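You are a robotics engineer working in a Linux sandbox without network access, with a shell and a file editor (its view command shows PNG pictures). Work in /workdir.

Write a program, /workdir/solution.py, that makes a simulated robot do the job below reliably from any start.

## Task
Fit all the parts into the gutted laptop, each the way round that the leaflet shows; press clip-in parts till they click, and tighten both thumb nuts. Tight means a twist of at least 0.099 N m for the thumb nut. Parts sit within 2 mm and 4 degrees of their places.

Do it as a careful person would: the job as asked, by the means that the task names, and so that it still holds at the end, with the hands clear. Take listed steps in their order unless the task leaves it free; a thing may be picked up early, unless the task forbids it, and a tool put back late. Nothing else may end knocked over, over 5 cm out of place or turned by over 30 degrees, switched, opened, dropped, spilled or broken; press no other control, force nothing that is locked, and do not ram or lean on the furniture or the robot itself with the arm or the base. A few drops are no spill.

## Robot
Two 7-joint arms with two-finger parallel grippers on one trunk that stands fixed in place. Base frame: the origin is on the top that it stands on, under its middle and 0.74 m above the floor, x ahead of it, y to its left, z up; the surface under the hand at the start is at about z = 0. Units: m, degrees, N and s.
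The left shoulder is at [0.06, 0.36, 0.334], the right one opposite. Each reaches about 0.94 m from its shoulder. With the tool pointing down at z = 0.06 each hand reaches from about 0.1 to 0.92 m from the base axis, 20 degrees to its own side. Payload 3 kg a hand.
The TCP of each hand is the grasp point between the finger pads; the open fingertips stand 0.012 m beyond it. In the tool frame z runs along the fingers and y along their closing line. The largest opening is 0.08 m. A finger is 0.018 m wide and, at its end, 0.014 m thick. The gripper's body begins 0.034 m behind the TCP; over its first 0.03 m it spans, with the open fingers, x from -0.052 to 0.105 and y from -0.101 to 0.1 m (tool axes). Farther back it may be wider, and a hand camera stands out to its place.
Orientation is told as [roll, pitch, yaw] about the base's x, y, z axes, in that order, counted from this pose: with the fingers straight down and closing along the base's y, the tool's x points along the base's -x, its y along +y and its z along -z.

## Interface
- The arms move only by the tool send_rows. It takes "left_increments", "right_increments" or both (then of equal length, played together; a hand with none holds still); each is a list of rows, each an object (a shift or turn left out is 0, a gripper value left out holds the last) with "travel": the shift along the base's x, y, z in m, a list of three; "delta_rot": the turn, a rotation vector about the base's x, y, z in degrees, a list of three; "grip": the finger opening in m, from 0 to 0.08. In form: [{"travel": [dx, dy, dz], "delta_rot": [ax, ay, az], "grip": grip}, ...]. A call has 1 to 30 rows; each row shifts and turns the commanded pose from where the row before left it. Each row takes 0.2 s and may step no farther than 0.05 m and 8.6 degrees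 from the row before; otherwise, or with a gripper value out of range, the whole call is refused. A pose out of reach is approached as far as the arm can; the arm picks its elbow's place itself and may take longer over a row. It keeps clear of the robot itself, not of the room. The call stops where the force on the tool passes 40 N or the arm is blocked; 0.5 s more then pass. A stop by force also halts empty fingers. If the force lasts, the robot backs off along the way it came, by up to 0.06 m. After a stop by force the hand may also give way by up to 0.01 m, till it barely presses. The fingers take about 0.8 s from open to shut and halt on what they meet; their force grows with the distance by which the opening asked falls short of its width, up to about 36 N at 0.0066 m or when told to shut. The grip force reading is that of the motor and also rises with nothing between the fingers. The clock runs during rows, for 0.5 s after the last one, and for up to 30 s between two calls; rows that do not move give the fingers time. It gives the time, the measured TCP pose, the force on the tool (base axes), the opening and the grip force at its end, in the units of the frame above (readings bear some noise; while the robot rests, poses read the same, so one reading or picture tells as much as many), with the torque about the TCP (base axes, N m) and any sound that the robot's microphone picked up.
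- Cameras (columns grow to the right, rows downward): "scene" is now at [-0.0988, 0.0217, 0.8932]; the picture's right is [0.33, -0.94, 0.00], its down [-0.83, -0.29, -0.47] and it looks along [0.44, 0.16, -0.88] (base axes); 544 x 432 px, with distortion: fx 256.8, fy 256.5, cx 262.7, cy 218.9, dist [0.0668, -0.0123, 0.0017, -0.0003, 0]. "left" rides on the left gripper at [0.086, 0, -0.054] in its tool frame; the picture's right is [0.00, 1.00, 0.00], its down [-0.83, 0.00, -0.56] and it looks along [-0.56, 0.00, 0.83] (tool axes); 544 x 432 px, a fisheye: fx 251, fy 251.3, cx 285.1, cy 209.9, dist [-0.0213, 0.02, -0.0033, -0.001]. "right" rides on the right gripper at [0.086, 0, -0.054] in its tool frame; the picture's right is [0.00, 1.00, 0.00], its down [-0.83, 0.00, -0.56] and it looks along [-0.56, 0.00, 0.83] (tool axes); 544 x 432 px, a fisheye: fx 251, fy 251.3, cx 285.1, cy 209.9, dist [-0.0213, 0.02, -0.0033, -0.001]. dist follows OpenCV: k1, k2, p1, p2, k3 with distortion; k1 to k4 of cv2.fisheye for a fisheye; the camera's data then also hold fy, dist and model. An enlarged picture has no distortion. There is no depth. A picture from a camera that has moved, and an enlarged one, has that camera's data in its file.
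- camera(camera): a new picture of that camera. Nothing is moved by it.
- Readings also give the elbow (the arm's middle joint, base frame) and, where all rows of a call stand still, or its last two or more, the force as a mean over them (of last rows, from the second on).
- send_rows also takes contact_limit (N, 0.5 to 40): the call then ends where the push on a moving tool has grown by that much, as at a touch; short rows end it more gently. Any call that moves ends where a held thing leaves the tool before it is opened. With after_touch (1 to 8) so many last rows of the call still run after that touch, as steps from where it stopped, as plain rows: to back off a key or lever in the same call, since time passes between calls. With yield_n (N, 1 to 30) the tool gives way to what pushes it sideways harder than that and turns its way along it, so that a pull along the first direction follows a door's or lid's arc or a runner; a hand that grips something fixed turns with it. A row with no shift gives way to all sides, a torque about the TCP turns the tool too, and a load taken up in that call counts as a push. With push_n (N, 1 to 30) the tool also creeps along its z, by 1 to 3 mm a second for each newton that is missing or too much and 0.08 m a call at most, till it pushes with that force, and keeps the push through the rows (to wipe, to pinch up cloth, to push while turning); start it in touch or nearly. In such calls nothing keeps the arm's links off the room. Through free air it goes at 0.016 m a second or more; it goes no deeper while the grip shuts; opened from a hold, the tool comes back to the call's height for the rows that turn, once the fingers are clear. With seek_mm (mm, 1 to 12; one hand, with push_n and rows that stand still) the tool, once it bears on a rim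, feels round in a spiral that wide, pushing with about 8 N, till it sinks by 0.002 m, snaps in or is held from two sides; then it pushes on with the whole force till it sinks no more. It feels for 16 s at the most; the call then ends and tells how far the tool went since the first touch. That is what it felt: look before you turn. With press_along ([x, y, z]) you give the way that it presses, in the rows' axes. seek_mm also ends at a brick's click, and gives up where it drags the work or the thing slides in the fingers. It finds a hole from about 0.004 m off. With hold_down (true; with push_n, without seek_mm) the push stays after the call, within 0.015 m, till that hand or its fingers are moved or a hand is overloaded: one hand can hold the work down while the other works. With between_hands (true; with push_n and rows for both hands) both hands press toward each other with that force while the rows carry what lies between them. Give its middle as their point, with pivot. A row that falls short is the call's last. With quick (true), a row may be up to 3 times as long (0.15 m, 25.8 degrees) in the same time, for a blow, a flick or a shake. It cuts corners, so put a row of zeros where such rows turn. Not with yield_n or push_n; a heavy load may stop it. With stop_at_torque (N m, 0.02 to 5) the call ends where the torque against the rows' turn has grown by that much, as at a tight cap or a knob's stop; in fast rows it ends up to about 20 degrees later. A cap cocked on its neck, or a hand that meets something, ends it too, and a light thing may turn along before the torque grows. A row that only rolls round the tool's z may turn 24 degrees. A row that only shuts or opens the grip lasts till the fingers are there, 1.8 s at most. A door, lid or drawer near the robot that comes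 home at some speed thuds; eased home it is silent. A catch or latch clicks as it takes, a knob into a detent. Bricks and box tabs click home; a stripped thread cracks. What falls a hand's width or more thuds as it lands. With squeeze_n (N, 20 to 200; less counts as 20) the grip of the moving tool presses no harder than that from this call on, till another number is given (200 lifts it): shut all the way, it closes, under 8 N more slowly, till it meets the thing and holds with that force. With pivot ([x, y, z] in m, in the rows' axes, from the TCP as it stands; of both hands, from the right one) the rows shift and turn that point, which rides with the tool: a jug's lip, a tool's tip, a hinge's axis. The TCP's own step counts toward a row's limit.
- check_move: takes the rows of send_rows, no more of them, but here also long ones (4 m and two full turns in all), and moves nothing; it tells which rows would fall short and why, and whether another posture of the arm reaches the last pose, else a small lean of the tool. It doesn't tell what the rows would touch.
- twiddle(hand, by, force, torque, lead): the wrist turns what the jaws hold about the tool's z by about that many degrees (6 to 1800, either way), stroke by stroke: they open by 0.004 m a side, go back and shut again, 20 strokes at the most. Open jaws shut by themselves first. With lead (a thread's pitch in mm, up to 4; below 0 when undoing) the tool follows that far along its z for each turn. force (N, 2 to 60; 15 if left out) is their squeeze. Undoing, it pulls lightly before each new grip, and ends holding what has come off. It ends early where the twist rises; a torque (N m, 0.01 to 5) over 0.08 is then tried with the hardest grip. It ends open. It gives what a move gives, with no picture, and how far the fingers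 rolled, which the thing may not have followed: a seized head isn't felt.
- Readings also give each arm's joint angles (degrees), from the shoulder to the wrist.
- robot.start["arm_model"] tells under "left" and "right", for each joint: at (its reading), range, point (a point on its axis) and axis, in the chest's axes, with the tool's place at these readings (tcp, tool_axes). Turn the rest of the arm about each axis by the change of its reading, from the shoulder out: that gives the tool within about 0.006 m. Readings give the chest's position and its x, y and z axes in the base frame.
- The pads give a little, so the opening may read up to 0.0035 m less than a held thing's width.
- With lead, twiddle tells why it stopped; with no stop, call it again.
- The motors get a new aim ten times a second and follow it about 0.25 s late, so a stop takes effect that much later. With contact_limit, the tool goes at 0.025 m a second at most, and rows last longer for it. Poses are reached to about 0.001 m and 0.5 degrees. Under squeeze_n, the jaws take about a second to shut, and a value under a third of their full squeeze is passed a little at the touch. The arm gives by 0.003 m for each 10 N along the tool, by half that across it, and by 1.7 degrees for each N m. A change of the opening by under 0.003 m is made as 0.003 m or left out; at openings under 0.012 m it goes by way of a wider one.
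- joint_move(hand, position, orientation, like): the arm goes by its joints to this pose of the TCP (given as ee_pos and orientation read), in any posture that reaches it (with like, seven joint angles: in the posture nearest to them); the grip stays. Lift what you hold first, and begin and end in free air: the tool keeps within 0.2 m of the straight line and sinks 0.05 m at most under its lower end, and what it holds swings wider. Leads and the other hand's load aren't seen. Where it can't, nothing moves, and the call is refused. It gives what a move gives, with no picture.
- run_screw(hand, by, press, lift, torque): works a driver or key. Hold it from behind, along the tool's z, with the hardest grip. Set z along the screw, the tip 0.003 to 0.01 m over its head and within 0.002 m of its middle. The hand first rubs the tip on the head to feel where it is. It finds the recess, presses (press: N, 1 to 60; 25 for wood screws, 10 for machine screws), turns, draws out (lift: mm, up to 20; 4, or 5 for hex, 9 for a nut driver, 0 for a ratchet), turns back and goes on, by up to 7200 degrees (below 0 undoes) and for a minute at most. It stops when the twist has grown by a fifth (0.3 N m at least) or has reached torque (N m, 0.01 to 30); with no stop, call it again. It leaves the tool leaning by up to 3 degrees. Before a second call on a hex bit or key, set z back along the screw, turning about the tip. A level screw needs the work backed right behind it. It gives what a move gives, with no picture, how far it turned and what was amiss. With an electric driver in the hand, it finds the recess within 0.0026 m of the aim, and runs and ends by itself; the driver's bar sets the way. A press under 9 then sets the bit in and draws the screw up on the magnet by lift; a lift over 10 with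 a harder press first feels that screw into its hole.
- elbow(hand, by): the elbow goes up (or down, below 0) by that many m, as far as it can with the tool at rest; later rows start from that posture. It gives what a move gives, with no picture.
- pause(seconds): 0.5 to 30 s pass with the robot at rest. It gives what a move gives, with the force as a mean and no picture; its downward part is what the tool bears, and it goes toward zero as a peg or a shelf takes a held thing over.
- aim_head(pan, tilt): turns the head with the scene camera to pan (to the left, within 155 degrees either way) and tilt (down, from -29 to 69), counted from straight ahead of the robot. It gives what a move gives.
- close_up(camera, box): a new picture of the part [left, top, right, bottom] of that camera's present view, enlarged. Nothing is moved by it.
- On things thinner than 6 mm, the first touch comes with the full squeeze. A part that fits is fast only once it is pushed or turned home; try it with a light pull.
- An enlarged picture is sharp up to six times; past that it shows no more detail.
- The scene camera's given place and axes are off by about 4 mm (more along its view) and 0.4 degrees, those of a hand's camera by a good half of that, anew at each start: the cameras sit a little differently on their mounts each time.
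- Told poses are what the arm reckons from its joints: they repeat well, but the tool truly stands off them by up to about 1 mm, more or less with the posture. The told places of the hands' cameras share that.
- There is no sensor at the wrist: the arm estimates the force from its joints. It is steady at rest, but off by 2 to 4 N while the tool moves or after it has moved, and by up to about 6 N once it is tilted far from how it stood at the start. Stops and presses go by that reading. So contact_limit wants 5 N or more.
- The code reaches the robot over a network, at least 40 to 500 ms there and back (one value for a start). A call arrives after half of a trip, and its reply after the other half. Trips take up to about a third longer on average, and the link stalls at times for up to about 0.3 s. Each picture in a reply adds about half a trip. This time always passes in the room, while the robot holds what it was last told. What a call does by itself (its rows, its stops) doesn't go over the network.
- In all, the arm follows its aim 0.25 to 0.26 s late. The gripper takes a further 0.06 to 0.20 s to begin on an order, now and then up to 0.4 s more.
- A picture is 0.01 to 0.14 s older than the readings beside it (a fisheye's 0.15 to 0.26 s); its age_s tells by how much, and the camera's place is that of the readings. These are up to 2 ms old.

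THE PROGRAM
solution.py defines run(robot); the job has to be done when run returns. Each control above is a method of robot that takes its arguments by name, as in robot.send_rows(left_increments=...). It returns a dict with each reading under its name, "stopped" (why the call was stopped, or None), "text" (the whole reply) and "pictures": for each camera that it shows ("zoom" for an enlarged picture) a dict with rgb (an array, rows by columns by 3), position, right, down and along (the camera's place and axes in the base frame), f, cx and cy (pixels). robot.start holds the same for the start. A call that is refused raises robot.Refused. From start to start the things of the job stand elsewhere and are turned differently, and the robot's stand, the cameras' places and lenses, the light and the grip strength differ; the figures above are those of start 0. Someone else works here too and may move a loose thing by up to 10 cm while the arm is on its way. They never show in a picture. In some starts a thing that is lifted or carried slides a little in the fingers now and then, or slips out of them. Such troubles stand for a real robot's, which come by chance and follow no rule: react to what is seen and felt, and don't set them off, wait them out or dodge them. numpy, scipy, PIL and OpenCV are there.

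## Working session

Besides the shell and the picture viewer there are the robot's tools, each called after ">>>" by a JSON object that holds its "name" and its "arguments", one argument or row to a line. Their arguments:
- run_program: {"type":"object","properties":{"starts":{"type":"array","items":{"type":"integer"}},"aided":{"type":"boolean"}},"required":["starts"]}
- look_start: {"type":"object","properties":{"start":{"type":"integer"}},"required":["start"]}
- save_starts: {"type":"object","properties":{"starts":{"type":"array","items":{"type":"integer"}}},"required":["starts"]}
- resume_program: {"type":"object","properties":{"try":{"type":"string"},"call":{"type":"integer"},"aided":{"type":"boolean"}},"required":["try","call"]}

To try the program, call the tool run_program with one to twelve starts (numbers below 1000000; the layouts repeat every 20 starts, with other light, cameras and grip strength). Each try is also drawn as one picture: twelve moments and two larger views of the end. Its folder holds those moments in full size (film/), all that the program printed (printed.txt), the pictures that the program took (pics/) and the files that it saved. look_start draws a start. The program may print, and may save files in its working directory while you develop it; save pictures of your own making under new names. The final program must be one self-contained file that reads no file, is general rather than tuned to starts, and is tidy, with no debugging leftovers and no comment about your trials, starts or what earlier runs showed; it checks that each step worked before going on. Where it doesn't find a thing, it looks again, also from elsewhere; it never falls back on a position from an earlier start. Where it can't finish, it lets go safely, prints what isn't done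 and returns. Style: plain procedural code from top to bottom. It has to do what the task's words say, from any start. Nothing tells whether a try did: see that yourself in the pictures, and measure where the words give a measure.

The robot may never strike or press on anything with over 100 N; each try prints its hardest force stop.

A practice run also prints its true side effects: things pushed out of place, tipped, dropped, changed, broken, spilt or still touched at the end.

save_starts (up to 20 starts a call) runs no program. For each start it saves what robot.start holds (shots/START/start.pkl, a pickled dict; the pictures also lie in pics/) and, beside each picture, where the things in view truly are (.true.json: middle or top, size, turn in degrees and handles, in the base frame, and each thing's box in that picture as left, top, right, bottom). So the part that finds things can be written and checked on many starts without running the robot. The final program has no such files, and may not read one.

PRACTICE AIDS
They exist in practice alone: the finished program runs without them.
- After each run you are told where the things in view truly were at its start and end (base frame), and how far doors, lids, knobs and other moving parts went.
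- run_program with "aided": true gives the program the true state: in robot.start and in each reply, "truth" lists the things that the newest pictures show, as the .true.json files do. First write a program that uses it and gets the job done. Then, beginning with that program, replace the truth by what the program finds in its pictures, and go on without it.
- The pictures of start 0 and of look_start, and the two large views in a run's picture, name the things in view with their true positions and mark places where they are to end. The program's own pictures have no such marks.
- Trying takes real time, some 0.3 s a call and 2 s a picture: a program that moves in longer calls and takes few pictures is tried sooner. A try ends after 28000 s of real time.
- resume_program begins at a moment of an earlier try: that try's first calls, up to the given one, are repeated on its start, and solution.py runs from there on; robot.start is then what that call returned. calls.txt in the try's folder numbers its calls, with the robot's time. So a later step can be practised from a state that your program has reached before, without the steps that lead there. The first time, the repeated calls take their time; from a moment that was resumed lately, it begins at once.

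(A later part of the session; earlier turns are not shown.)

```bash
cd /workdir; wc -l src/*.py; cat src/10_base.py src/20_models.py
```

```text
   89 src/10_base.py
  184 src/20_models.py
  410 src/30_arms.py
  120 src/40_pictures.py
  177 src/50_finding.py
  253 src/60_locating.py
  503 src/70_handling.py
  146 src/90_run.py
 1882 total
"""Refit the gutted laptop: find each part with the hand cameras, set it in its place, press it home, tighten the nuts.

A pose is a 4 x 4 matrix in metres. A model is a list of upright prisms, written in millimetres in the thing's own
frame. The laptop's frame has x to the right and y toward the hinges; each part has the same axes once it is fitted.
"""
import heapq
import itertools

import cv2
import numpy as np
from numpy.linalg import inv, norm
from scipy.optimize import least_squares
from scipy.spatial.transform import Rotation

MM = 0.001
DEGREE = np.pi / 180
HANDS = ("left", "right")
TIP = 0.0127        # the fingertips beyond the tool's point


class Trouble(Exception):
    """A step did not work as it should."""


# ---------------------------------------------------------------- poses

def frame(position=(0, 0, 0), axes=np.eye(3)):
    pose = np.eye(4)
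    pose[:3, :3], pose[:3, 3] = axes, position
    return pose


def turn(x=0.0, y=0.0, z=0.0):
    return Rotation.from_euler("xyz", [x, y, z], degrees=True).as_matrix()


def flat(x, y, z, yaw=0.0):
    return frame((x, y, z), turn(z=yaw))


def upright(x, y, z, yaw, lean=0.0):
    """The tool with its fingers down, leaning about its closing line."""
    return frame((x, y, z), turn(y=lean + 180, z=yaw))


def tips_at(x, y, z, yaw, lean=0.0):
    """The tool with the lowest edge of its fingertips at a point."""
    return upright(x, y, z, yaw, lean) @ frame((0.009 * np.sign(lean), 0, -TIP))


def raised(pose, by):
    return frame((0, 0, by)) @ pose


def at_height(pose, height):
    return raised(pose, height - pose[2, 3])


def backed(pose, height):
    """The tool drawn back along its fingers to a height."""
    return pose @ frame((0, 0, (height - pose[2, 3]) / pose[2, 2]))


def nudge(change):
    return frame(change[:3], Rotation.from_rotvec(change[3:]).as_matrix())


def difference(pose):
    return np.r_[pose[:3, 3], Rotation.from_matrix(pose[:3, :3]).as_rotvec()]


def carry(pose, points):
    return np.asarray(points) @ pose[:3, :3].T + pose[:3, 3]


def heading(pose):
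    """The yaw of a thing or of the tool, in degrees."""
    return np.degrees(np.arctan2(-pose[0, 1], pose[1, 1]))


def apart(a, b):
    return norm(a[:2, 3] - b[:2, 3])


def doubt(across, up, lean, yaw):
    """The covariance of a pose, from millimetres and degrees."""
    return np.diag(np.r_[across * MM, across * MM, up * MM, lean * DEGREE, lean * DEGREE, yaw * DEGREE] ** 2)


# ---------------------------------------------------------------- what the things look like

TABLE, PINK, FLOOR, HOLE = (70, 115, 115), (220, 150, 165), (94, 101, 104), (45, 50, 50)
DARK, GREY, SILVER, STEEL, WHITE = (58, 63, 63), (118, 127, 130), (160, 171, 174), (195, 208, 208), (212, 226, 224)
GREEN, BLUE, RED = (62, 118, 88), (62, 90, 128), (145, 72, 66)
YELLOW, GOLD, COPPER, BEIGE = (228, 200, 88), (195, 178, 90), (177, 114, 70), (215, 214, 180)


def prism(rim, low, high, colour, sharp=True):
    """The rim runs anticlockwise. Only sharp prisms have edges to measure by; the others just hide things."""
    return {"rim": np.array(rim, float) * MM, "low": low * MM, "high": high * MM, "colour": colour, "sharp": sharp,
            "shade": 0.55}


def smooth(shape):
    """A shape with rounded rims, of which only the outline shows."""
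    return dict(shape, shade=1.0)


def block(x, y, wide, deep, low, high, colour, corner=0.0, sharp=True):
    rim = []
    for k, (sx, sy) in enumerate(((1, 1), (-1, 1), (-1, -1), (1, -1))):
        for a in np.radians(90 * k + np.linspace(0, 90, 4 if corner else 1)):
            rim.append((x + sx * (wide / 2 - corner) + corner * np.cos(a),
                        y + sy * (deep / 2 - corner) + corner * np.sin(a)))
    return prism(rim, low, high, colour, sharp)


def patch(left, right, front, back, level, colour):
    return block((left + right) / 2, (front + back) / 2, right - left, back - front, level, level, colour)


def disc(x, y, wide, low, high, colour, deep=None, sharp=True):
    a = np.linspace(0, 2 * np.pi, 20, endpoint=False)
    return prism(np.c_[x + wide / 2 * np.cos(a), y + (deep or wide) / 2 * np.sin(a)], low, high, colour, sharp)


def pipe_side(offset):
    a = np.radians(np.linspace(0, 90, 7))
    first = np.c_[-31 - (15 + offset) * np.sin(a), 15 - (15 + offset) * np.cos(a)]
    second = np.c_[-61 + (15 - offset) * np.cos(a), 31 + (15 - offset) * np.sin(a)]
    return np.vstack([(14, -offset), first, second, (-116, 46 - offset)])


BOARD_POSTS = ((-66, -14), (-66, 82), (130, -14), (130, 82), (32, 34))
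PINS = [(-66, 82, 18.5), (130, -14, 18.5), (-140, -6, 16.8), (-112, -6, 16.8), (-146, 31, 16.5), (-100, 77, 16.5),
        *((x, y, 16.5) for x in (-148, 148) for y in (-51, -89))]
BOSSES = [(x, y) for x in (-162, 0, 162) for y in (-106, 106)]
WALLS = ((0, -113.7, 328, 2.5), (-168.7, -65, 2.5, 88), (-168.7, 60, 2.5, 98), (168.7, -24, 2.5, 170),
         (168.7, 97, 2.5, 24), (0, 113.7, 55, 2.5), (-125, 113.7, 78, 2.5), (125, 113.7, 78, 2.5))
CARD_SOCKETS = ((38, 26, 65.5), (38, -24, 65.5), (89, 28, 19.9))
CHIPS = ((-96.5, 23.5, 7.4), (-96.5, 11.5, 7.4), (-96.5, -0.5, 7.4), (-28.9, 34.9, 14.7), (-13.5, 36.4, 9.6),
         (-38, -16, 8.5), (23.5, 0.4, 7.5), (53.8, 0.4, 7.7), (84, 0, 8.75))
MODELS = {
    "laptop": [
        block(0, 0, 339.5, 229.5, 0, 10, FLOOR, sharp=False),
        *(disc(x, y, 8.1, 13, 13, GOLD) for x, y in BOARD_POSTS),
        *(disc(x, -6, 7.3, 11.9, 11.9, GOLD) for x in (-140, -112)),
        *(disc(x, y, 3.6, 10, top - 2, FLOOR, sharp=False) for x, y, top in PINS),
        *(disc(x, y, 1.9, top, top, WHITE) for x, y, top in PINS),
        *(disc(x, y, 6, 10, 16.2, DARK, sharp=False) for x, y in BOSSES),
        *(disc(x, y, 3.2, 16.3, 16.3, GOLD) for x, y in BOSSES),
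        *(block(x, 105, 40, 12, 10, 16.8, STEEL, sharp=False) for x in (-57, 57)),
        *(block(x, 105, 36.6, 8.5, 18, 18, WHITE) for x in (-57, 57)),
        *(block(*wall, 10, 17.6, FLOOR, sharp=False) for wall in WALLS),
        *(block(*wall, 17.7, 17.7, STEEL) for wall in WALLS)],
    "main board": [
        block(0, 0, 208.15, 108.15, 0, 1.6, BLUE, 2), block(-19, 0, 21.7, 29.7, 1.6, 10.6, STEEL, 0.7),
        disc(-98, 48, 4.5, 1.61, 1.61, HOLE), disc(98, -48, 4.5, 1.61, 1.61, HOLE),
        block(-68, 16, 34, 34, 1.6, 4.9, BEIGE),
        *(disc(-68, y, 9.3, 1.6, 7.55, GOLD) for y in (46, -14)),
        *(disc(-68, y, 5, 7.55, 14.5, STEEL, sharp=False) for y in (46, -14)),
        *(disc(-68, y, 3, 17, 17, WHITE) for y in (46, -14)),
        *(block(x, y, wide, 23.6, 1.6, 4.9, DARK) for x, y, wide in CARD_SOCKETS),
        *(block(x, y - 10.7, wide, 2.2, 4.95, 4.95, GOLD) for x, y, wide in CARD_SOCKETS),
        block(-56, -40, 77.5, 15.9, 1.6, 4.9, DARK), block(-93.65, -40, 2.2, 15.9, 4.95, 4.95, GOLD),
        disc(89, -22, 16, 1.6, 4.9, DARK), disc(89, -22, 8.1, 4.95, 4.95, GOLD),
        block(27, 50.5, 34.2, 5.2, 1.6, 2.9, WHITE),
        *(block(x, -50.6, 14.2, 5.2, 1.6, 2.9, WHITE) for x in (11, 37, 67)),
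        *(block(x, y, wide, wide, 1.8, 1.8, DARK) for x, y, wide in CHIPS)],
    "processor": [
        block(0, 0, 37.7, 37.7, 0, 1.6, GREEN), block(0, 0, 18.1, 11.9, 1.6, 2.5, GREY),
        prism([(-18.1, -18.1), (-10, -18.1), (-18.1, -10)], 1.65, 1.65, YELLOW)],
    "solid state stick": [
        block(0, 0, 80.3, 22.1, 0, 1.65, DARK), block(9.1, 0, 47.6, 17.5, 1.65, 3.45, DARK, sharp=False),
        patch(-14, 32.2, -8.06, 8.06, 3.5, WHITE), patch(-40.1, -36, -10.2, 10.2, 1.66, GOLD)],
    "wifi card": [
        block(0, 0, 22.15, 30.2, 0, 1.68, RED, 1), block(0, 0, 18, 18, 1.68, 3.45, GREY, sharp=False),
        block(0, 0, 17.1, 17.1, 3.5, 3.5, WHITE), *(disc(x, 12, 2.7, 2.9, 2.9, GOLD) for x in (-5, 5)),
        patch(-9.06, -3.75, -14.9, -11.35, 1.69, GOLD), patch(-1.35, 9.5, -14.9, -11.35, 1.69, GOLD)],
    "ram module": [
        block(0, 0, 67.9, 30.2, 0, 1.64, GREEN, 1),
        *(block(16.07 * k, 2, 12.1, 18.1, 1.64, 3.27, DARK) for k in (-1.5, -0.5, 0.5, 1.5)),
        patch(-32.3, -10.2, -14.9, -11.35, 1.65, GOLD), patch(-6.8, 31.7, -14.9, -11.35, 1.65, GOLD)],
    "coin cell": [disc(0, 0, 20.1, 0, 2.85, STEEL)],
    "cooling fan": [
        block(0, 0, 56.2, 56.2, 0, 9.85, DARK, 3), block(0, 0, 55.8, 55.8, 9.9, 9.9, STEEL, 3),
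        disc(0, 0, 38.1, 9.91, 9.91, DARK), disc(0, 0, 15.1, 9.92, 9.92, STEEL),
        prism([(0, 27.2), (-6.75, 20.1), (6.75, 20.1)], 9.92, 9.92, RED),
        *(disc(s, s, 4.5, 9.91, 9.91, HOLE) for s in (-23, 23))],
    "port board": [
        block(0, 0, 62.25, 28.15, 0, 1.56, GREEN, 2), block(-23.5, 0, 16.5, 14.5, 1.56, 9.3, STEEL),
        block(10.55, 0, 8.9, 18, 1.56, 7.8, WHITE), *(disc(x, 0, 4.4, 1.57, 1.57, HOLE) for x in (-3, 25))],
    "heat sink": [
        block(0, 0, 30, 76, 10.7, 13.7, GREY, 4), *(disc(0, y, 5.9, 13.71, 13.71, HOLE) for y in (-30, 30)),
        block(-86.8, 46.2, 57.8, 16.2, 0, 13.3, COPPER),
        prism(np.vstack([pipe_side(-5), pipe_side(5)[::-1]]), 13.8, 15.5, COPPER)],
    "thumb nut": [
        disc(0, 0, 15, 9, 9, GOLD), disc(0, 0, 16.2, 0, 8.3, HOLE, sharp=False), disc(0, 0, 5.9, 9.01, 9.01, HOLE)],
    "hinge cover": [smooth(block(0, 0, 43.8, 15.65, 0, 10.2, GREY, 0.6))],
    "charging jack": [
        smooth(block(0, 0, 17.9, 13.8, 0.7, 10.7, YELLOW, 1)), patch(-8.06, -1.94, -7.17, 7.17, 11.3, STEEL)],
    "hard disk": [
        block(0, 0, 78.1, 53.6, 0, 8.3, SILVER), patch(-21.75, 34.25, -21, 21, 8.9, WHITE),
        patch(-39, -32.7, -18, 18, 8.9, DARK)],
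    "battery": [
        block(0, 0, 160, 55.6, 0, 8.4, DARK), patch(-64.3, 14.2, -22.1, -9, 8.9, WHITE),
        patch(54.1, 72.8, 19.9, 28.2, 8.9, WHITE)],
    "speaker": [
        block(0, 0, 24.1, 50.2, 0, 9, DARK, 3.5), disc(0, 0, 16.15, 9.5, 9.5, STEEL, 25.7),
        *(disc(0, y, 8.45, 9.55, 9.55, BLUE) for y in (-19, 19)),
        *(disc(0, y, 4.3, 9.56, 9.56, HOLE) for y in (-19, 19))],
}
ALIKE_AFTER = {"coin cell": 30, "thumb nut": 30, "hinge cover": 180, "speaker": 180}
TRAY = 14 * MM                        # the height of the cards on their tray
LEAFLET, TABLE_DEPTH = 0.423, 0.78    # the leaflet's width, and the table's size from front to back
PITCH, TIGHT = 0.8 * MM, 0.125        # the studs' thread, and the twist to tighten to (N m)
SLIDE = 0.04                          # how far the laptop may be slid from where it stands
CARDS = ("processor", "solid state stick", "wifi card", "ram module", "coin cell")
ROUND = ("coin cell", "thumb nut")
CLIP_IN = CARDS + ("hinge cover", "charging jack", "hard disk", "battery")
HEMMED_IN = ("hinge cover", "hard disk", "battery")     # these leave the fingers little room to open

# The leaflet's steps: each part and where its foot belongs in the laptop.
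STEPS = (("main board", 32, 34, 13),
         ("processor", -36, 50, 17.9), ("solid state stick", -24, -6, 17.9), ("wifi card", 121, 62, 17.9),
         ("ram module", 70, 60, 17.9), ("ram module", 70, 10, 17.9), ("coin cell", 121, 12, 17.9),
         ("cooling fan", -123, 54, 10), ("port board", -137, -6, 11.9),
         ("heat sink", -36, 50, 10), ("thumb nut", -36, 80, 23.5), ("thumb nut", -36, 20, 23.5),
         ("hinge cover", -57, 105, 10), ("hinge cover", 57, 105, 10), ("charging jack", 158, 72, 10),
         ("hard disk", 85, -70, 10), ("battery", -44, -70, 10), ("speaker", -148, -70, 10), ("speaker", 148, -70, 10))

# Grips that leave the fingers room in the laptop, the best first: where on the part (x, y), the closing line,
# the width there, the fingertips' height over the part's foot, and how far over its seat the part is let go.
GRIPS = {"main board": [(-19, 0, "y", 29.7, 7.6, 0)],
         "processor": [(0, 0, "x", 37.7, -1.2, 0)],
         "solid state stick": [(5, 0, "y", 22.1, -1.2, 0)],
         "wifi card": [(0, 0, "x", 22.15, -1.0, 1.2)],
         "ram module": [(x, 0, "y", 30.2, -1.2, 0) for x in (0, 20, -20)],
         "coin cell": [(0, 0, "y", 20.1, 0.3, 2.4)],
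         "cooling fan": [(0, 0, "y", 56.2, 4.5, 0), (0, 0, "x", 56.2, 5.5, 0)],
         "port board": [(10.5, 0, "y", 18, 2.5, 0)],
         "heat sink": [(-46, 23, "x", 10, 12, 0)],
         "thumb nut": [(0, 0, "x", 16.2, 4.2, 0)],
         "hinge cover": [(0, 6.5, "x", 43.8, 5.7, 3)],
         "charging jack": [(-2, 0, "y", 13.8, 4.5, 0)],
         "hard disk": [(0, 0, "y", 53.6, 3, 0)],
         "battery": [(x, 0, "y", 55.6, 3, 0) for x in (0, 22, -25, -50, 62)],
         "speaker": [(0, 0, "y", 50.2, 3, 0), (0, 0, "x", 24.1, 4.5, 4.5)]}
# The blocks by which a part can be fetched out of a corner: where (x, y), their size, and the fingertips' height.
HANDLES = {"main board": [(-19, 0, 21.7, 29.7, 4)],
           "processor": [(0, 0, 37.7, 37.7, -1.2)],
           "solid state stick": [(0, 0, 80.3, 22.1, -1.2)],
           "wifi card": [(0, 0, 22.15, 30.2, -1.2)],
           "ram module": [(0, 0, 67.9, 30.2, -1.2)],
           "coin cell": [(0, 0, 20.1, 20.1, 0.3)],
           "cooling fan": [(0, 0, 56.2, 56.2, 1.5)],
           "port board": [(10.5, 0, 8.9, 18, 2.5), (-23.5, 0, 16.5, 14.5, 2.5)],
           "heat sink": [(-46, 23, 10, 16, 10), (0, 0, 30, 76, 8)],
           "thumb nut": [(0, 0, 16.2, 16.2, 1.5)],
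           "hinge cover": [(0, 0, 43.8, 15.65, 1.5)],
           "charging jack": [(0, 0, 17.9, 13.8, 1.5)],
           "hard disk": [(0, 0, 78.1, 53.6, 1.5)],
           "battery": [(0, 0, 160, 55.6, 1.5)],
           "speaker": [(0, 0, 24.1, 50.2, 1.5)]}
# How high each part is where the fingers take it.
SIDES = {"main board": 10.6, "port board": 7.8, "heat sink": 15.5}
# The flat top on which a thing is pressed or drawn along: where (x, y), how high, and how far from there it extends.
TOPS = {"main board": (-19, 0, 10.6, 5, 8), "processor": (0, 0, 2.5, 5, 3),
        "solid state stick": (0, 0, 3.5, 10, 4), "wifi card": (0, 0, 3.5, 5, 5), "ram module": (0, 0, 3.27, 22, 5),
        "coin cell": (0, 0, 2.85, 5, 5), "cooling fan": (0, 0, 9.9, 18, 18), "port board": (10.5, 0, 7.8, 2, 5),
        "heat sink": (0, 0, 15.5, 8, 2), "thumb nut": (0, 0, 9, 3, 3), "hinge cover": (0, 0, 10.2, 14, 3),
        "charging jack": (0, 0, 11.3, 4, 3), "hard disk": (0, 0, 8.9, 22, 15), "battery": (0, 0, 8.4, 45, 15),
        "speaker": (0, 0, 9.5, 5, 15)}
```

```bash
cd /workdir; cat src/30_arms.py src/40_pictures.py
```

```text
# ---------------------------------------------------------------- the arms and the room about them

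now = {}        # the latest readings
arms = {}       # for each hand: its joints, its camera, what it holds
sounds = []     # what was heard in each move
room = {"knocks": 0}    # also the table's edges, the leaflet's pose, the pictures of the whole table
dice = np.random.default_rng(1)

CRUISE = 0.07           # the tool's height over all that lies on the table
OVER_ALL = 0.36         # the tool's height over the leaflet, too
KEPT_CLEAR = 0.02       # the robot keeps so far from itself
REST = np.array([0, -45, 0, 110, 0, 115, -45.0])    # the arm drawn up over its own foot
TUCKED = (-65, 0, 145, 0, 100)                      # its middle joints when it has to get round the head's pole
PLAIN, FLIPPED = (0, 20, -20), (140, 152, 120)      # how far the wrist swings round the tool; flipped, it gets nearer
SLACK = np.array([0.15 * MM] * 3 + [0.35 * DEGREE] * 2 + [0.25 * DEGREE])       # less than this, the joints stick
HAND_BALLS = np.array([
    *((0, y, -0.061, 0.032) for y in (-0.072, -0.036, 0, 0.036, 0.072)), (0.093, 0, -0.066, 0.019),
    (0.06, 0, -0.08, 0.024), *((-0.031, y, -0.052, 0.023) for y in (-0.012, 0.012)),
    (0, -0.03, 0, 0.01), (0, 0.03, 0, 0.01),
    (0, 0, -0.12, 0.051), (0.03, 0, -0.125, 0.046), (0, 0, -0.18, 0.05), (0, 0, -0.25, 0.055)])


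def learn_arms(start):
    """Note each arm's joints, in the base frame, and its camera."""
    chest = frame(start["chest position"], np.array(start["chest axes"]).T)
    for hand in HANDS:
        model = start["arm_model"][hand]
        axes = np.array(model["axis"]) @ chest[:3, :3].T
        tool = frame(model["tcp"], Rotation.from_matrix(np.array(model["tool_axes"]).T).as_matrix())
        arms[hand] = {"at": np.array(model["at"]), "range": np.array(model["range"]), "tool": chest @ tool,
                      "points": carry(chest, model["point"]), "axes": axes / norm(axes, axis=1)[:, None],
                      "lens": start["pictures"][hand], "mount": np.eye(4), "level": 0.0,
                      "true": False, "load": None, "parked": False, "trail": [], "ceiling": CRUISE}
        arms[hand]["resting"] = balls(hand, REST)


def other(hand):
    return HANDS[hand == "left"]


def tool_pose(hand):
    return frame(now[hand + "_ee_pos"], turn(*now[hand + "_orientation"]) @ turn(y=180))


def posture(hand):
    return np.array(now[hand + "_joint angles"])


def bearing_of(hand, point):
    x, y = point[:2] - arms[hand]["points"][0, :2]
    return np.degrees(np.arctan2(y, x))


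def chain(hand, joints):
    """A point on each joint, each joint's axis, and the tool's pose."""
    arm = arms[hand]
    turns = Rotation.from_rotvec(arm["axes"] * (joints - arm["at"])[:, None], degrees=True).as_matrix()
    axes, shift, points, ways = np.eye(3), np.zeros(3), np.empty((7, 3)), np.empty((7, 3))
    for k, point in enumerate(arm["points"]):
        points[k], ways[k] = axes @ point + shift, axes @ arm["axes"][k]
        axes = axes @ turns[k]
        shift = points[k] - axes @ point
    return points, ways, frame(shift, axes) @ arm["tool"]


def solve(hand, pose, joints):
    """The joint angles near the given ones that reach the pose, with the last joint left as it is."""
    joints, (low, high) = np.array(joints, float), arms[hand]["range"].T
    for _ in range(20):
        points, ways, tool = chain(hand, joints)
        miss = np.r_[pose[:3, 3] - tool[:3, 3], 0.3 * difference(pose @ inv(tool))[3:]]
        if norm(miss) < 0.3 * MM:
            return joints if (joints > low + 2).all() and (joints < high - 2).all() and joints[3] > 45 else None
        slope = np.c_[np.cross(ways, tool[:3, 3] - points), 0.3 * ways].T[:, :6]
        change = np.degrees(np.linalg.solve(slope.T @ slope + (1e-5 + 0.02 * miss @ miss) * np.eye(6), slope.T @ miss))
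        joints[:6] += change * min(1, 25 / np.abs(change).max())
    return None


def balls(hand, joints):
    """Balls (x, y, z, radius) that cover the arm: the foot and shoulder first, the hand and its load last."""
    (_, shoulder, upper, elbow, wrist, _, _), ways, tool = chain(hand, joints)
    links = [*((shoulder * (1, 1, s), 0.0855) for s in (0.12, 0.23, 0.35)), (shoulder * (1, 1, 0.65), 0.075),
             *((shoulder + s * ways[1], 0.075) for s in (-0.055, 0.055)), ((shoulder + upper) / 2, 0.07),
             *((elbow + s * ways[3], 0.075) for s in (-0.045, 0.045)), (wrist - 0.3 * ways[4] * mirror(hand), 0.07),
             *((wrist - s * ways[4] * mirror(hand), 0.085) for s in (0.1, 0.2)),
             *((wrist + s * ways[5], 0.062) for s in (-0.06, 0.06))]
    own = HAND_BALLS if arms[hand]["load"] is None else np.vstack([HAND_BALLS, arms[hand]["load"]["balls"]])
    return np.vstack([[(*centre, size) for centre, size in links], np.c_[carry(tool, own[:, :3]), own[:, 3]]])


def mirror(hand):
    return np.sign(arms[hand]["axes"][0, 2])


def outside(*gaps):
    """The distance from a body, given the distances from its faces."""
    return norm(np.maximum(gaps, 0), axis=0) + np.minimum(np.max(gaps, axis=0), 0)


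def room_gap(points):
    """How far each point is from the walls, the bench, the head on its leaning pole, the arms' heels, the leaflet."""
    (x, y, z), foot = points.T, arms["left"]["points"][0]
    gaps = [room["back"] - x, room["left"] - y, y - room["right"], outside(x - room["front"] + 0.14, z - 0.25),
            np.hypot(x + 0.2 * z - 0.005, y) - 0.035, outside(np.hypot(x + 0.15, y) - 0.14, 0.8 - z),
            outside(np.hypot(x, y) - 0.058, z - 0.042),
            outside(np.abs(x - foot[0] + 0.075) - 0.08, np.abs(np.abs(y) - foot[1]) - 0.09, z - 0.06),
            outside(np.abs(x + 0.026) - 0.098, np.abs(y) - 0.029, np.abs(z - 0.096) - 0.013)]
    if "leaflet" in room:
        along, behind, _ = carry(inv(room["leaflet"]), points).T
        before = 0.485 * z - 0.875 * behind - 0.006
        gaps.append(outside(np.abs(along) - LEAFLET / 2 - 2 * MM, np.maximum(before, z - 0.28)))
    else:
        gaps.append(outside(0.35 - x, z - 0.3))
    return np.min(gaps, axis=0)


def between(some, others):
    return (norm(some[:, None, :3] - others[:, :3], axis=2) - some[:, None, 3] - others[:, 3]).min()


def clearance(hand, joints, beside):
    """The least gap between the arm and the room, its own foot and shoulder, or the balls beside it."""
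    own = balls(hand, joints)
    fold = 175 - joints[3] - 20 * max(0, np.sin(mirror(hand) * joints[4] * DEGREE))
    near = (room_gap(own[6:, :3]) - own[6:, 3]).min()
    own[6:14 + len(HAND_BALLS), 3] += KEPT_CLEAR
    itself = min(between(own[12:], own[:3]), between(own[12:], own[3:6]) + 0.008, 0.005 * fold)
    return min(near, itself, between(own[6:], beside))


def hand_gap(pose, opening=0.04):
    """The least gap between the hand and the room or the space that the robot keeps clear about the arms' feet."""
    fingers = [(x, side * (opening / 2 + y), TIP - 0.004, 0.004) for x in (-0.005, 0.005) for y in (0.004, 0.01)
               for side in (1, -1)]
    own, feet = np.vstack([HAND_BALLS, fingers]), np.vstack([arms[hand]["resting"][:3] for hand in HANDS])
    own[:, :3] = carry(pose, own[:, :3])
    return min((room_gap(own[:, :3]) - own[:, 3]).min(), between(own, feet) - KEPT_CLEAR)


def postures(hand, pose, *then, swings=PLAIN + FLIPPED, spare=-2 * MM):
    """The postures, the plainest first, that reach the pose and go on to the next while the other arm rests."""
    x, y, _ = pose[:3, 3] - arms[hand]["points"][0]
    bearing, side, (low, high) = np.degrees(np.arctan2(y, x)), mirror(hand), arms[hand]["range"][6]
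    way = [pose]
    for stop in then:
        way += [way[-1] @ nudge(difference(inv(way[-1]) @ stop) / 2), stop]
    if np.hypot(x, y) > 0.9 or any(hand_gap(stop) < spare for stop in way[::-1]):
        return
    for swung in swings:
        roll, out = (side * (bearing - heading(pose) + swung) - low) % 360 + low, swung / 140
        if low + 8 < roll < high - 8 and (swung in PLAIN or np.hypot(x, y) < 0.36):
            found = [[side * (bearing + 10 * out), 10, -15 * side * out, 140 + 18 * abs(out), -147 * side * out,
                      30 - 38 * abs(out), roll]]
            for stop in way:
                found.append(solve(hand, stop, found[-1]))
                if found[-1] is None or clearance(hand, found[-1], arms[other(hand)]["resting"]) < spare:
                    break
            else:
                yield found[1]


def odd_postures(hand, pose, then):
    """Any postures that reach the pose and go on to the next, from random beginnings: (their clearance, joints)."""
    beside, bearing = arms[other(hand)]["resting"], mirror(hand) * bearing_of(hand, pose[:3, 3])
    for first, second, wrist, roll in dice.uniform((-160, -30, -160, -200), (160, 30, 160, 110), (80, 4)):
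        joints = solve(hand, pose, [first, second, (bearing - first + 180) % 360 - 180, 160, wrist, 10, roll])
        later = None if joints is None else solve(hand, then, joints)
        if later is not None:
            yield min(clearance(hand, joints, beside), clearance(hand, later, beside)), joints


def underside(hand, joints):
    own = balls(hand, joints)[12:]
    return (own[:, 2] - own[:, 3]).min()


def leg(hand, start, end, beside, least, splits=3):
    """The postures that lead from one to another without sinking, swinging up or leaving less room, or None."""
    first, middle, last = (chain(hand, joints)[2] for joints in (start, (start + end) / 2, end))
    sag = (first[2, 3] + last[2, 3]) / 2 - middle[2, 3]
    cant = np.cross((first[2, :3] + last[2, :3]) / 2, middle[2, :3])
    sags = abs(sag) > (0.008 if min(first[2, 3], last[2, 3]) < 0.15 else 0.015)
    cants = arms[hand]["load"] and norm(cant) > 0.07
    if splits and abs(end[4] - start[4]) < 60 and (sags or cants):
        level = solve(hand, raised(middle, sag) @ nudge(np.r_[0, 0, 0, cant]), (start + end) / 2)
        if level is not None:
            half = leg(hand, start, level, beside, least, splits - 1)
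            rest = half and leg(hand, level, end, beside, least, splits - 1)
            return rest and half + rest
    lowest = min(0.04, underside(hand, start), underside(hand, end)) - 3 * MM
    for share in np.linspace(1, 0, int(np.abs(end - start).max() / 4) + 2)[:-1]:
        joints = start + share * (end - start)
        if underside(hand, joints) < lowest or clearance(hand, joints, beside) < least:
            return None
    return [end]


def stations(hand, start, goal):
    """Postures by way of which the arm may go: raised, drawn in, tucked, or low with a load and a straight wrist."""
    foot, side, rolls = arms[hand]["points"][0], mirror(hand), (start[6], goal[6])
    for end in (start, goal):
        tool = chain(hand, end)[2]
        own = bearing_of(hand, tool[:3, 3])
        for height, share in itertools.product({max(tool[2, 3], z) for z in (CRUISE, 0.15, OVER_ALL + 0.03)}, (1, 0.5)):
            x, y, _ = foot + turn(z=share * own) @ (0.36, 0, 0)
            for roll in rolls:
                drawn_in = upright(x, y, height, share * own - side * roll)
                yield solve(hand, drawn_in, [side * share * own, 10, 0, 140, 0, 30, roll])
            lifted = solve(hand, at_height(tool, height), end)
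            yield None if lifted is None else lifted * (share, 1, 1, 1, 1, 1, 1)
        for first, roll in itertools.product((0, end[0], side * own), (end[6], -180)):
            yield np.r_[first, TUCKED, roll]
        for share, second, roll in itertools.product((1, 0.5, 0), (6, 1, -5), rolls) if arms[hand]["load"] else ():
            yield np.r_[side * share * own, second, 0, 164, end[4], 0, roll]


def route(hand, start, goal, beside):
    """The shortest way found to a posture, straight or by stations; with a load, the lowest."""
    least = min(0.0, clearance(hand, start, beside) - MM, clearance(hand, goal, beside) - MM)
    straight = leg(hand, start, goal, beside, least)
    if straight:
        return straight
    stops, lowest = [(start, 0), (goal, 0)], min(0.04, underside(hand, start) - MM, underside(hand, goal) - MM)
    for joints in stations(hand, start, goal):
        if joints is not None and underside(hand, joints) > lowest and clearance(hand, joints, beside) > 0:
            over = max(0, chain(hand, joints)[2][2, 3] - CRUISE)
            stops.append((joints, 20 + (4000 if arms[hand]["load"] else 400) * over))
    queue, ways = [(0.0, 0, 0)], {}
    while queue:
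        cost, to, since = heapq.heappop(queue)
        way = None if to in ways else leg(hand, stops[since][0], stops[to][0], beside, least) if to else []
        if way is not None:
            ways[to] = ways.get(since, []) + way
            if to == 1:
                return ways[to]
            for k, (joints, toll) in enumerate(stops):
                heapq.heappush(queue, (cost + toll + norm(joints - stops[to][0]), k, to))
    return None


def winding_route(hand, goal):
    """A way from rest into a narrow place, or None: two trees of random steps grow till they meet."""
    beside, (low, high) = arms[other(hand)]["resting"], arms[hand]["range"].T
    trees = [[REST]], [[goal]]

    def grow(tree, target, most):
        way = tree[norm(np.array([branch[-1] for branch in tree]) - target, axis=1).argmin()]
        count = int(norm(target - way[-1]) / 5) + 1
        for joints in np.linspace(way[-1], target, count + 1)[1:most + 1]:
            x, _, z = chain(hand, joints)[2][:3, 3]
            if x < -0.2 or z > 0.7 or underside(hand, joints) < 0.025 or clearance(hand, joints, beside) < 3 * MM:
                return False
            tree.append(way + [joints])
        return True

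    for k in range(3000):
        one, two = trees[k % 2], trees[1 - k % 2]
        size = len(one)
        grow(one, np.clip(one[dice.integers(size)][-1] + dice.normal(0, 25, 7), low + 4, high - 4), 8)
        if len(one) > size and grow(two, one[-1][-1], 999):
            stops, way = trees[0][-1] + trees[1][-1][-2::-1], [REST]
            while stops:
                far = max(n for n, stop in enumerate(stops) if n == 0 or leg(hand, way[-1], stop, beside, 3 * MM, 0))
                way, stops = way + [stops[far]], stops[far + 1:]
            return way[1:]
    return None


def has_way(hand, *poses):
    return any(route(hand, REST, joints, arms[other(hand)]["resting"]) for joints in postures(hand, *poses))


# ---------------------------------------------------------------- moves

def send(robot, hand, rows, **options):
    now.update(robot.send_rows(**{hand + "_increments": rows}, **options))
    arms[hand]["parked"] = False
    sounds.append(str(now.pop("heard", "")))
    return now["stopped"]


def rows_to(hand, pose, pace=0.03):
    tool = tool_pose(hand)
    shift, spin = pose[:3, 3] - tool[:3, 3], np.degrees(difference(pose @ inv(tool))[3:])
    count = min(28, int(max(norm(shift) / pace, norm(spin) / 7)) + 1)
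    return [{"travel": (shift / count).tolist(), "delta_rot": (spin / count).tolist()}] * count


def glide(robot, hand, pose, pace=0.03):
    """Move the tool in a straight line through free air."""
    for _ in range(3):
        if send(robot, hand, rows_to(hand, pose, pace) + [{}]):
            raise Trouble(f"the {hand} hand was stopped: {now['stopped']}")
        if norm(tool_pose(hand)[:3, 3] - pose[:3, 3]) < 3 * MM:
            return
    raise Trouble(f"the {hand} hand fell short of its aim")


def lower(robot, hand, pose, stride=2.5 * MM, steer=True):
    """Lower the tool in small steps, held to the pose's line, till it is there or is held up; give the height left."""
    asked = tool_pose(hand)[2, 3]
    while True:
        tool = tool_pose(hand)
        left, lag = tool[2, 3] - pose[2, 3], tool[2, 3] - asked
        if lag > 2.5 * MM:
            send(robot, hand, [{"travel": [0, 0, (lag - 0.5 * MM) / 2]}] * 2)
        if left < 0.25 * MM or lag > 2.5 * MM:
            return left
        down = max(min(left, stride), 0.5 * MM)
        asked -= down
        miss = steer * np.r_[pose[:2, 3] - tool[:2, 3], 0, difference(pose @ inv(tool))[3:]]
        miss *= 0.8 * (np.abs(miss) > SLACK)
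        aim = frame(tool[:3, 3] + miss[:3] - (0, 0, down), nudge(miss)[:3, :3] @ tool[:3, :3])
        if send(robot, hand, rows_to(hand, aim, MM) + [{}]):
            return tool_pose(hand)[2, 3] - pose[2, 3]


def force(hand):
    return np.array(now[hand + "_contact_force"])


def snapped(since):
    return any("snap" in sound or "click" in sound for sound in sounds[since:])


def push(robot, hand, rest, most, since):
    """Bear down bit by bit, easing any load from the side, till something has snapped or the force is reached."""
    start = tool_pose(hand)[2, 3]
    while not snapped(since) and start - tool_pose(hand)[2, 3] < 6 * MM:
        load = force(hand) - rest
        shift = np.r_[0.07 * MM * load[:2], -np.clip((most - load[2]) * 0.3, 0.5, 1.6) * MM]
        if load[2] > most or send(robot, hand, [{"travel": (shift / 2).tolist()}] * 2 + [{}] * 2):
            break
    level, load = tool_pose(hand)[2, 3], force(hand)[2] - rest[2]
    send(robot, hand, [{"travel": [0, 0, 0.1 * MM * max(load, 0) + MM]}] * 3)
    return level


def grip(robot, hand, opening):
    send(robot, hand, [{"grip": float(np.clip(opening, 0, 0.08))}, {}])
    return now[hand + "_finger_gap"]


def swing(robot, hand, joints, pose=None, splits=3):
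    """Go to a posture by the joints, in shorter steps where the robot refuses the whole; tell whether it went."""
    pose = chain(hand, joints)[2] if pose is None else pose
    angles = Rotation.from_matrix(pose[:3, :3] @ turn(y=180)).as_euler("xyz", degrees=True)
    before = posture(hand)
    try:
        now.update(robot.joint_move(hand=hand, position=pose[:3, 3].tolist(), orientation=angles.tolist(),
                                    like=joints.tolist()))
    except robot.Refused:
        return splits > 0 and swing(robot, hand, (before + joints) / 2, None, splits - 1) \
            and swing(robot, hand, joints, pose, splits - 1)
    arms[hand].update(parked=False, trail=arms[hand]["trail"][-30:] + [before], ceiling=CRUISE)
    room["knocks"] += "force" in str(now["stopped"])
    if now["stopped"]:
        raise Trouble(f"the {hand} arm was stopped: {now['stopped']}")
    return True


def rise(robot, hand):
    if tool_pose(hand)[2, 3] < arms[hand]["ceiling"] - 5 * MM:
        glide(robot, hand, backed(tool_pose(hand), arms[hand]["ceiling"]), pace=0.015)


def follow(robot, hand, joints, pose=None):
    way = route(hand, posture(hand), joints, balls(other(hand), posture(other(hand))))
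    return way and all(swing(robot, hand, stop) for stop in way[:-1]) and swing(robot, hand, joints, pose)


def park(robot, hand):
    """Draw the arm up over its foot, going back the way it came as far as need be."""
    if not arms[hand]["parked"]:
        rise(robot, hand)
        trail = arms[hand]["trail"]
        while not follow(robot, hand, REST):
            if not trail:
                raise Trouble(f"the {hand} arm cannot get out of the way")
            swing(robot, hand, trail.pop())
        arms[hand].update(parked=True, trail=[])


def wind_in(robot, hand, way):
    """Follow a winding way into a narrow place, where the tool then has to keep low."""
    for each in HANDS:
        park(robot, each)
    if not all(swing(robot, hand, joints) for joints in way):
        raise Trouble(f"the {hand} hand does not get into the narrow place")
    arms[hand]["ceiling"] = tool_pose(hand)[2, 3]


def go(robot, hand, poses, *then):
    """Go to the first of these poses to which there is a clear way, in a posture that can go on to the next."""
    if room["knocks"] > 2:
        raise Trouble("the room is not as it was measured, and it is not safe to go on")
    park(robot, other(hand))
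    rise(robot, hand)
    for afresh in (False, True):
        goals = ((pose, joints) for swings, pose in itertools.product((PLAIN, FLIPPED), poses)
                 for joints in postures(hand, pose, *then, swings=swings))
        for pose, joints in itertools.islice(goals, 3 if afresh else 20):
            if afresh and route(hand, REST, joints, arms[other(hand)]["resting"]):
                park(robot, hand)
            if follow(robot, hand, joints, pose):
                return pose
    raise Trouble(f"the {hand} hand has no clear way to its aim")


# ---------------------------------------------------------------- pictures

CAMERA = frame((0.086, 0, -0.054), np.array([(0, 1, 0), (-0.8276, 0, -0.5613), (-0.5613, 0, 0.8276)]).T)


def project(view, points):
    ahead = carry(inv(view["pose"]), points)
    return view["f"] * ahead[..., :2] / np.maximum(ahead[..., 2:], 0.01) + view["centre"]


def sample(image, pixels, how=cv2.INTER_LINEAR, beyond=0):
    pixels = np.asarray(pixels, np.float32).reshape(len(pixels), -1, 2)
    return cv2.remap(image, pixels[..., 0], pixels[..., 1], how, borderValue=beyond)


def as_view(picture):
    axes = Rotation.from_matrix(np.array([picture["right"], picture["down"], picture["along"]]).T).as_matrix()
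    return {"pose": frame(picture["position"], axes), "f": picture["f"], "rgb": picture["rgb"].astype(np.float32),
            "centre": np.array([picture["cx"], picture["cy"]])}


def is_teal(rgb):
    red, green, blue = np.moveaxis(rgb, -1, 0)
    return (green > 1.15 * red + 2) & (blue > 1.1 * red) & (np.abs(green - blue) < 0.25 * green)


def picture_of(robot, hand, point, reach):
    """An enlarged view of what lies within reach of a point, with the hand's own parts marked as hidden."""
    arm, camera = arms[hand], tool_pose(hand) @ CAMERA
    lens, ray = arm["lens"], carry(inv(camera @ arm["mount"]), point)
    middle = lens["f"] * np.arctan2(norm(ray[:2]), ray[2]) * ray[:2] / (norm(ray[:2]) + 1e-9) + (lens["cx"], lens["cy"])
    half = np.clip(lens["f"] * np.arctan(reach / norm(ray)), 45, 150)
    middle = np.clip(middle, half, np.array(lens["rgb"].shape[1::-1]) - half)
    box = [int(edge) for edge in (*(middle - half), *(middle + half))]
    view = as_view(robot.close_up(camera=hand, box=box)["pictures"]["zoom"])
    view.update(told=view["pose"], pose=view["pose"] @ arm["mount"], hand=hand, point=np.array(point), maps={},
                rgb=cv2.GaussianBlur(view["rgb"], (0, 0), 0.8))
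    view["hidden"] = np.zeros(view["rgb"].shape[:2], np.uint8)
    gap = now[hand + "_finger_gap"] / 2
    finger = [(x, gap + y, z) for x in (-0.011, 0.011)
              for y, z in ((-MM, TIP), (0.015, TIP), (-MM, -0.04), (0.036, -0.04))]
    body = list(itertools.product((-0.05, 0.035), (-0.11, 0.11), (-0.031, -0.06)))
    for part in (np.array(finger), np.array(finger) * (1, -1, 1), np.array(body)):
        hide(view, carry(tool_pose(hand), part))
    return view


def hide(view, points, margin=1):
    outline = cv2.convexHull(np.clip(project(view, points), -9999, 9999).astype(np.int32))
    cv2.fillConvexPoly(view["hidden"], outline, 1)
    cv2.polylines(view["hidden"], [outline], True, 1, 2 * margin)


def measure_room(robot):
    """Find the table's edges, and with them the walls, in the band that shows most of the table's colour."""
    x, y = np.meshgrid(np.arange(-0.4, 1.1, 0.004), np.arange(-1.4, 1.6, 0.004))
    table = np.zeros(x.shape, np.uint8)
    for pan, down in ((50, 58), (-45, 62), (0, 62)):
        now.update(robot.aim_head(pan=pan, tilt=down))
        picture = robot.camera(camera="scene")["pictures"]["scene"]
        view = as_view(picture)
        lens = np.array([[view["f"], 0, picture["cx"]], [0, picture["fy"], picture["cy"]], [0, 0, 1]])
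        straight = cv2.undistort(cv2.blur(view["rgb"], (2, 2)), lens, np.array(picture["dist"]))
        table |= sample(np.uint8(is_teal(straight)), project(view, np.dstack([x, y, 0 * x])), cv2.INTER_NEAREST)
    table = cv2.morphologyEx(table, cv2.MORPH_OPEN, np.ones((9, 9), np.uint8))
    middle = x[0, np.convolve(table.sum(0), np.ones(int(TABLE_DEPTH / 0.004)), "same").argmax()]
    table[np.abs(x - middle) > TABLE_DEPTH / 2 + 0.05] = 0
    across, along = x[0, table.sum(0) > 60], y[table.sum(1) > 12, 0]
    if len(across) < 100 or len(along) < 200:
        raise Trouble("the table is not in sight")
    room.update(front=across.min(), back=across.max(), right=along.min(), left=along.max())


def in_sight(pose, point):
    """Whether the camera would have a clear line to a point, with the tool at this pose."""
    ray = np.linspace(carry(pose, CAMERA[:3, 3]), point, 12)[:-1]
    feet = np.vstack([balls(h, posture(h))[:4] for h in HANDS])
    return between(np.c_[ray, 0 * ray[:, 0]], feet) > 0 and ("leaflet" not in room or room_gap(ray).min() > 0)


def overlook(robot, hand, point, height, turned=0):
    """Bring the camera over a point, with the tool at this height and the wrist turned about so much from plain."""
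    plain, options = bearing_of(hand, point) + turned, []
    for slant, aside in itertools.product((10, 22, 34, 44), range(-180, 180, 30)):
        ahead = (height - CAMERA[2, 3]) * np.tan(slant * DEGREE) - CAMERA[0, 3]
        place = carry(flat(point[0], point[1], height, plain + aside), (-ahead, 0, 0))
        options.append((5 * slant + abs(aside), upright(*place, plain + aside)))
    return go(robot, hand, [pose for _, pose in sorted(options, key=lambda o: o[0]) if in_sight(pose, point)])


def nearest_hands(point):
    return sorted(HANDS, key=lambda hand: norm(arms[hand]["points"][0, :2] - point[:2]))


def balance(hand):
    """Scale the camera's colours so that the table has its own."""
    table = [view["rgb"][is_teal(view["rgb"])] for view in room["views"] if view["hand"] == hand]
    if not sum(len(pixels) for pixels in table):
        raise Trouble(f"the {hand} camera does not see the table")
    arms[hand]["gain"] = np.float32(TABLE / np.median(np.vstack(table), axis=0))


def survey(robot, turned=0):
    """Take pictures of the whole table from above."""
    room["views"] = []
    across = np.linspace(room["left"] - 0.17, room["right"] + 0.17, 6)
    spots = [np.array((x, y, 0.0)) for y in across for x in (room["back"] - 0.19, room["front"] + 0.2)]
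    feet = np.array([arms[hand]["points"][0, :2] for hand in HANDS])
    for hand in HANDS:
        for spot in spots:
            if nearest_hands(spot)[0] == hand:
                spot[0] += 0.14 * (norm(feet - spot[:2], axis=1).min() < 0.15)
                try:
                    overlook(robot, hand, spot, OVER_ALL, turned)
                    room["views"].append(picture_of(robot, hand, spot, 0.27))
                except Trouble as trouble:
                    print("Part of the table is not seen:", trouble)
        balance(hand)
```

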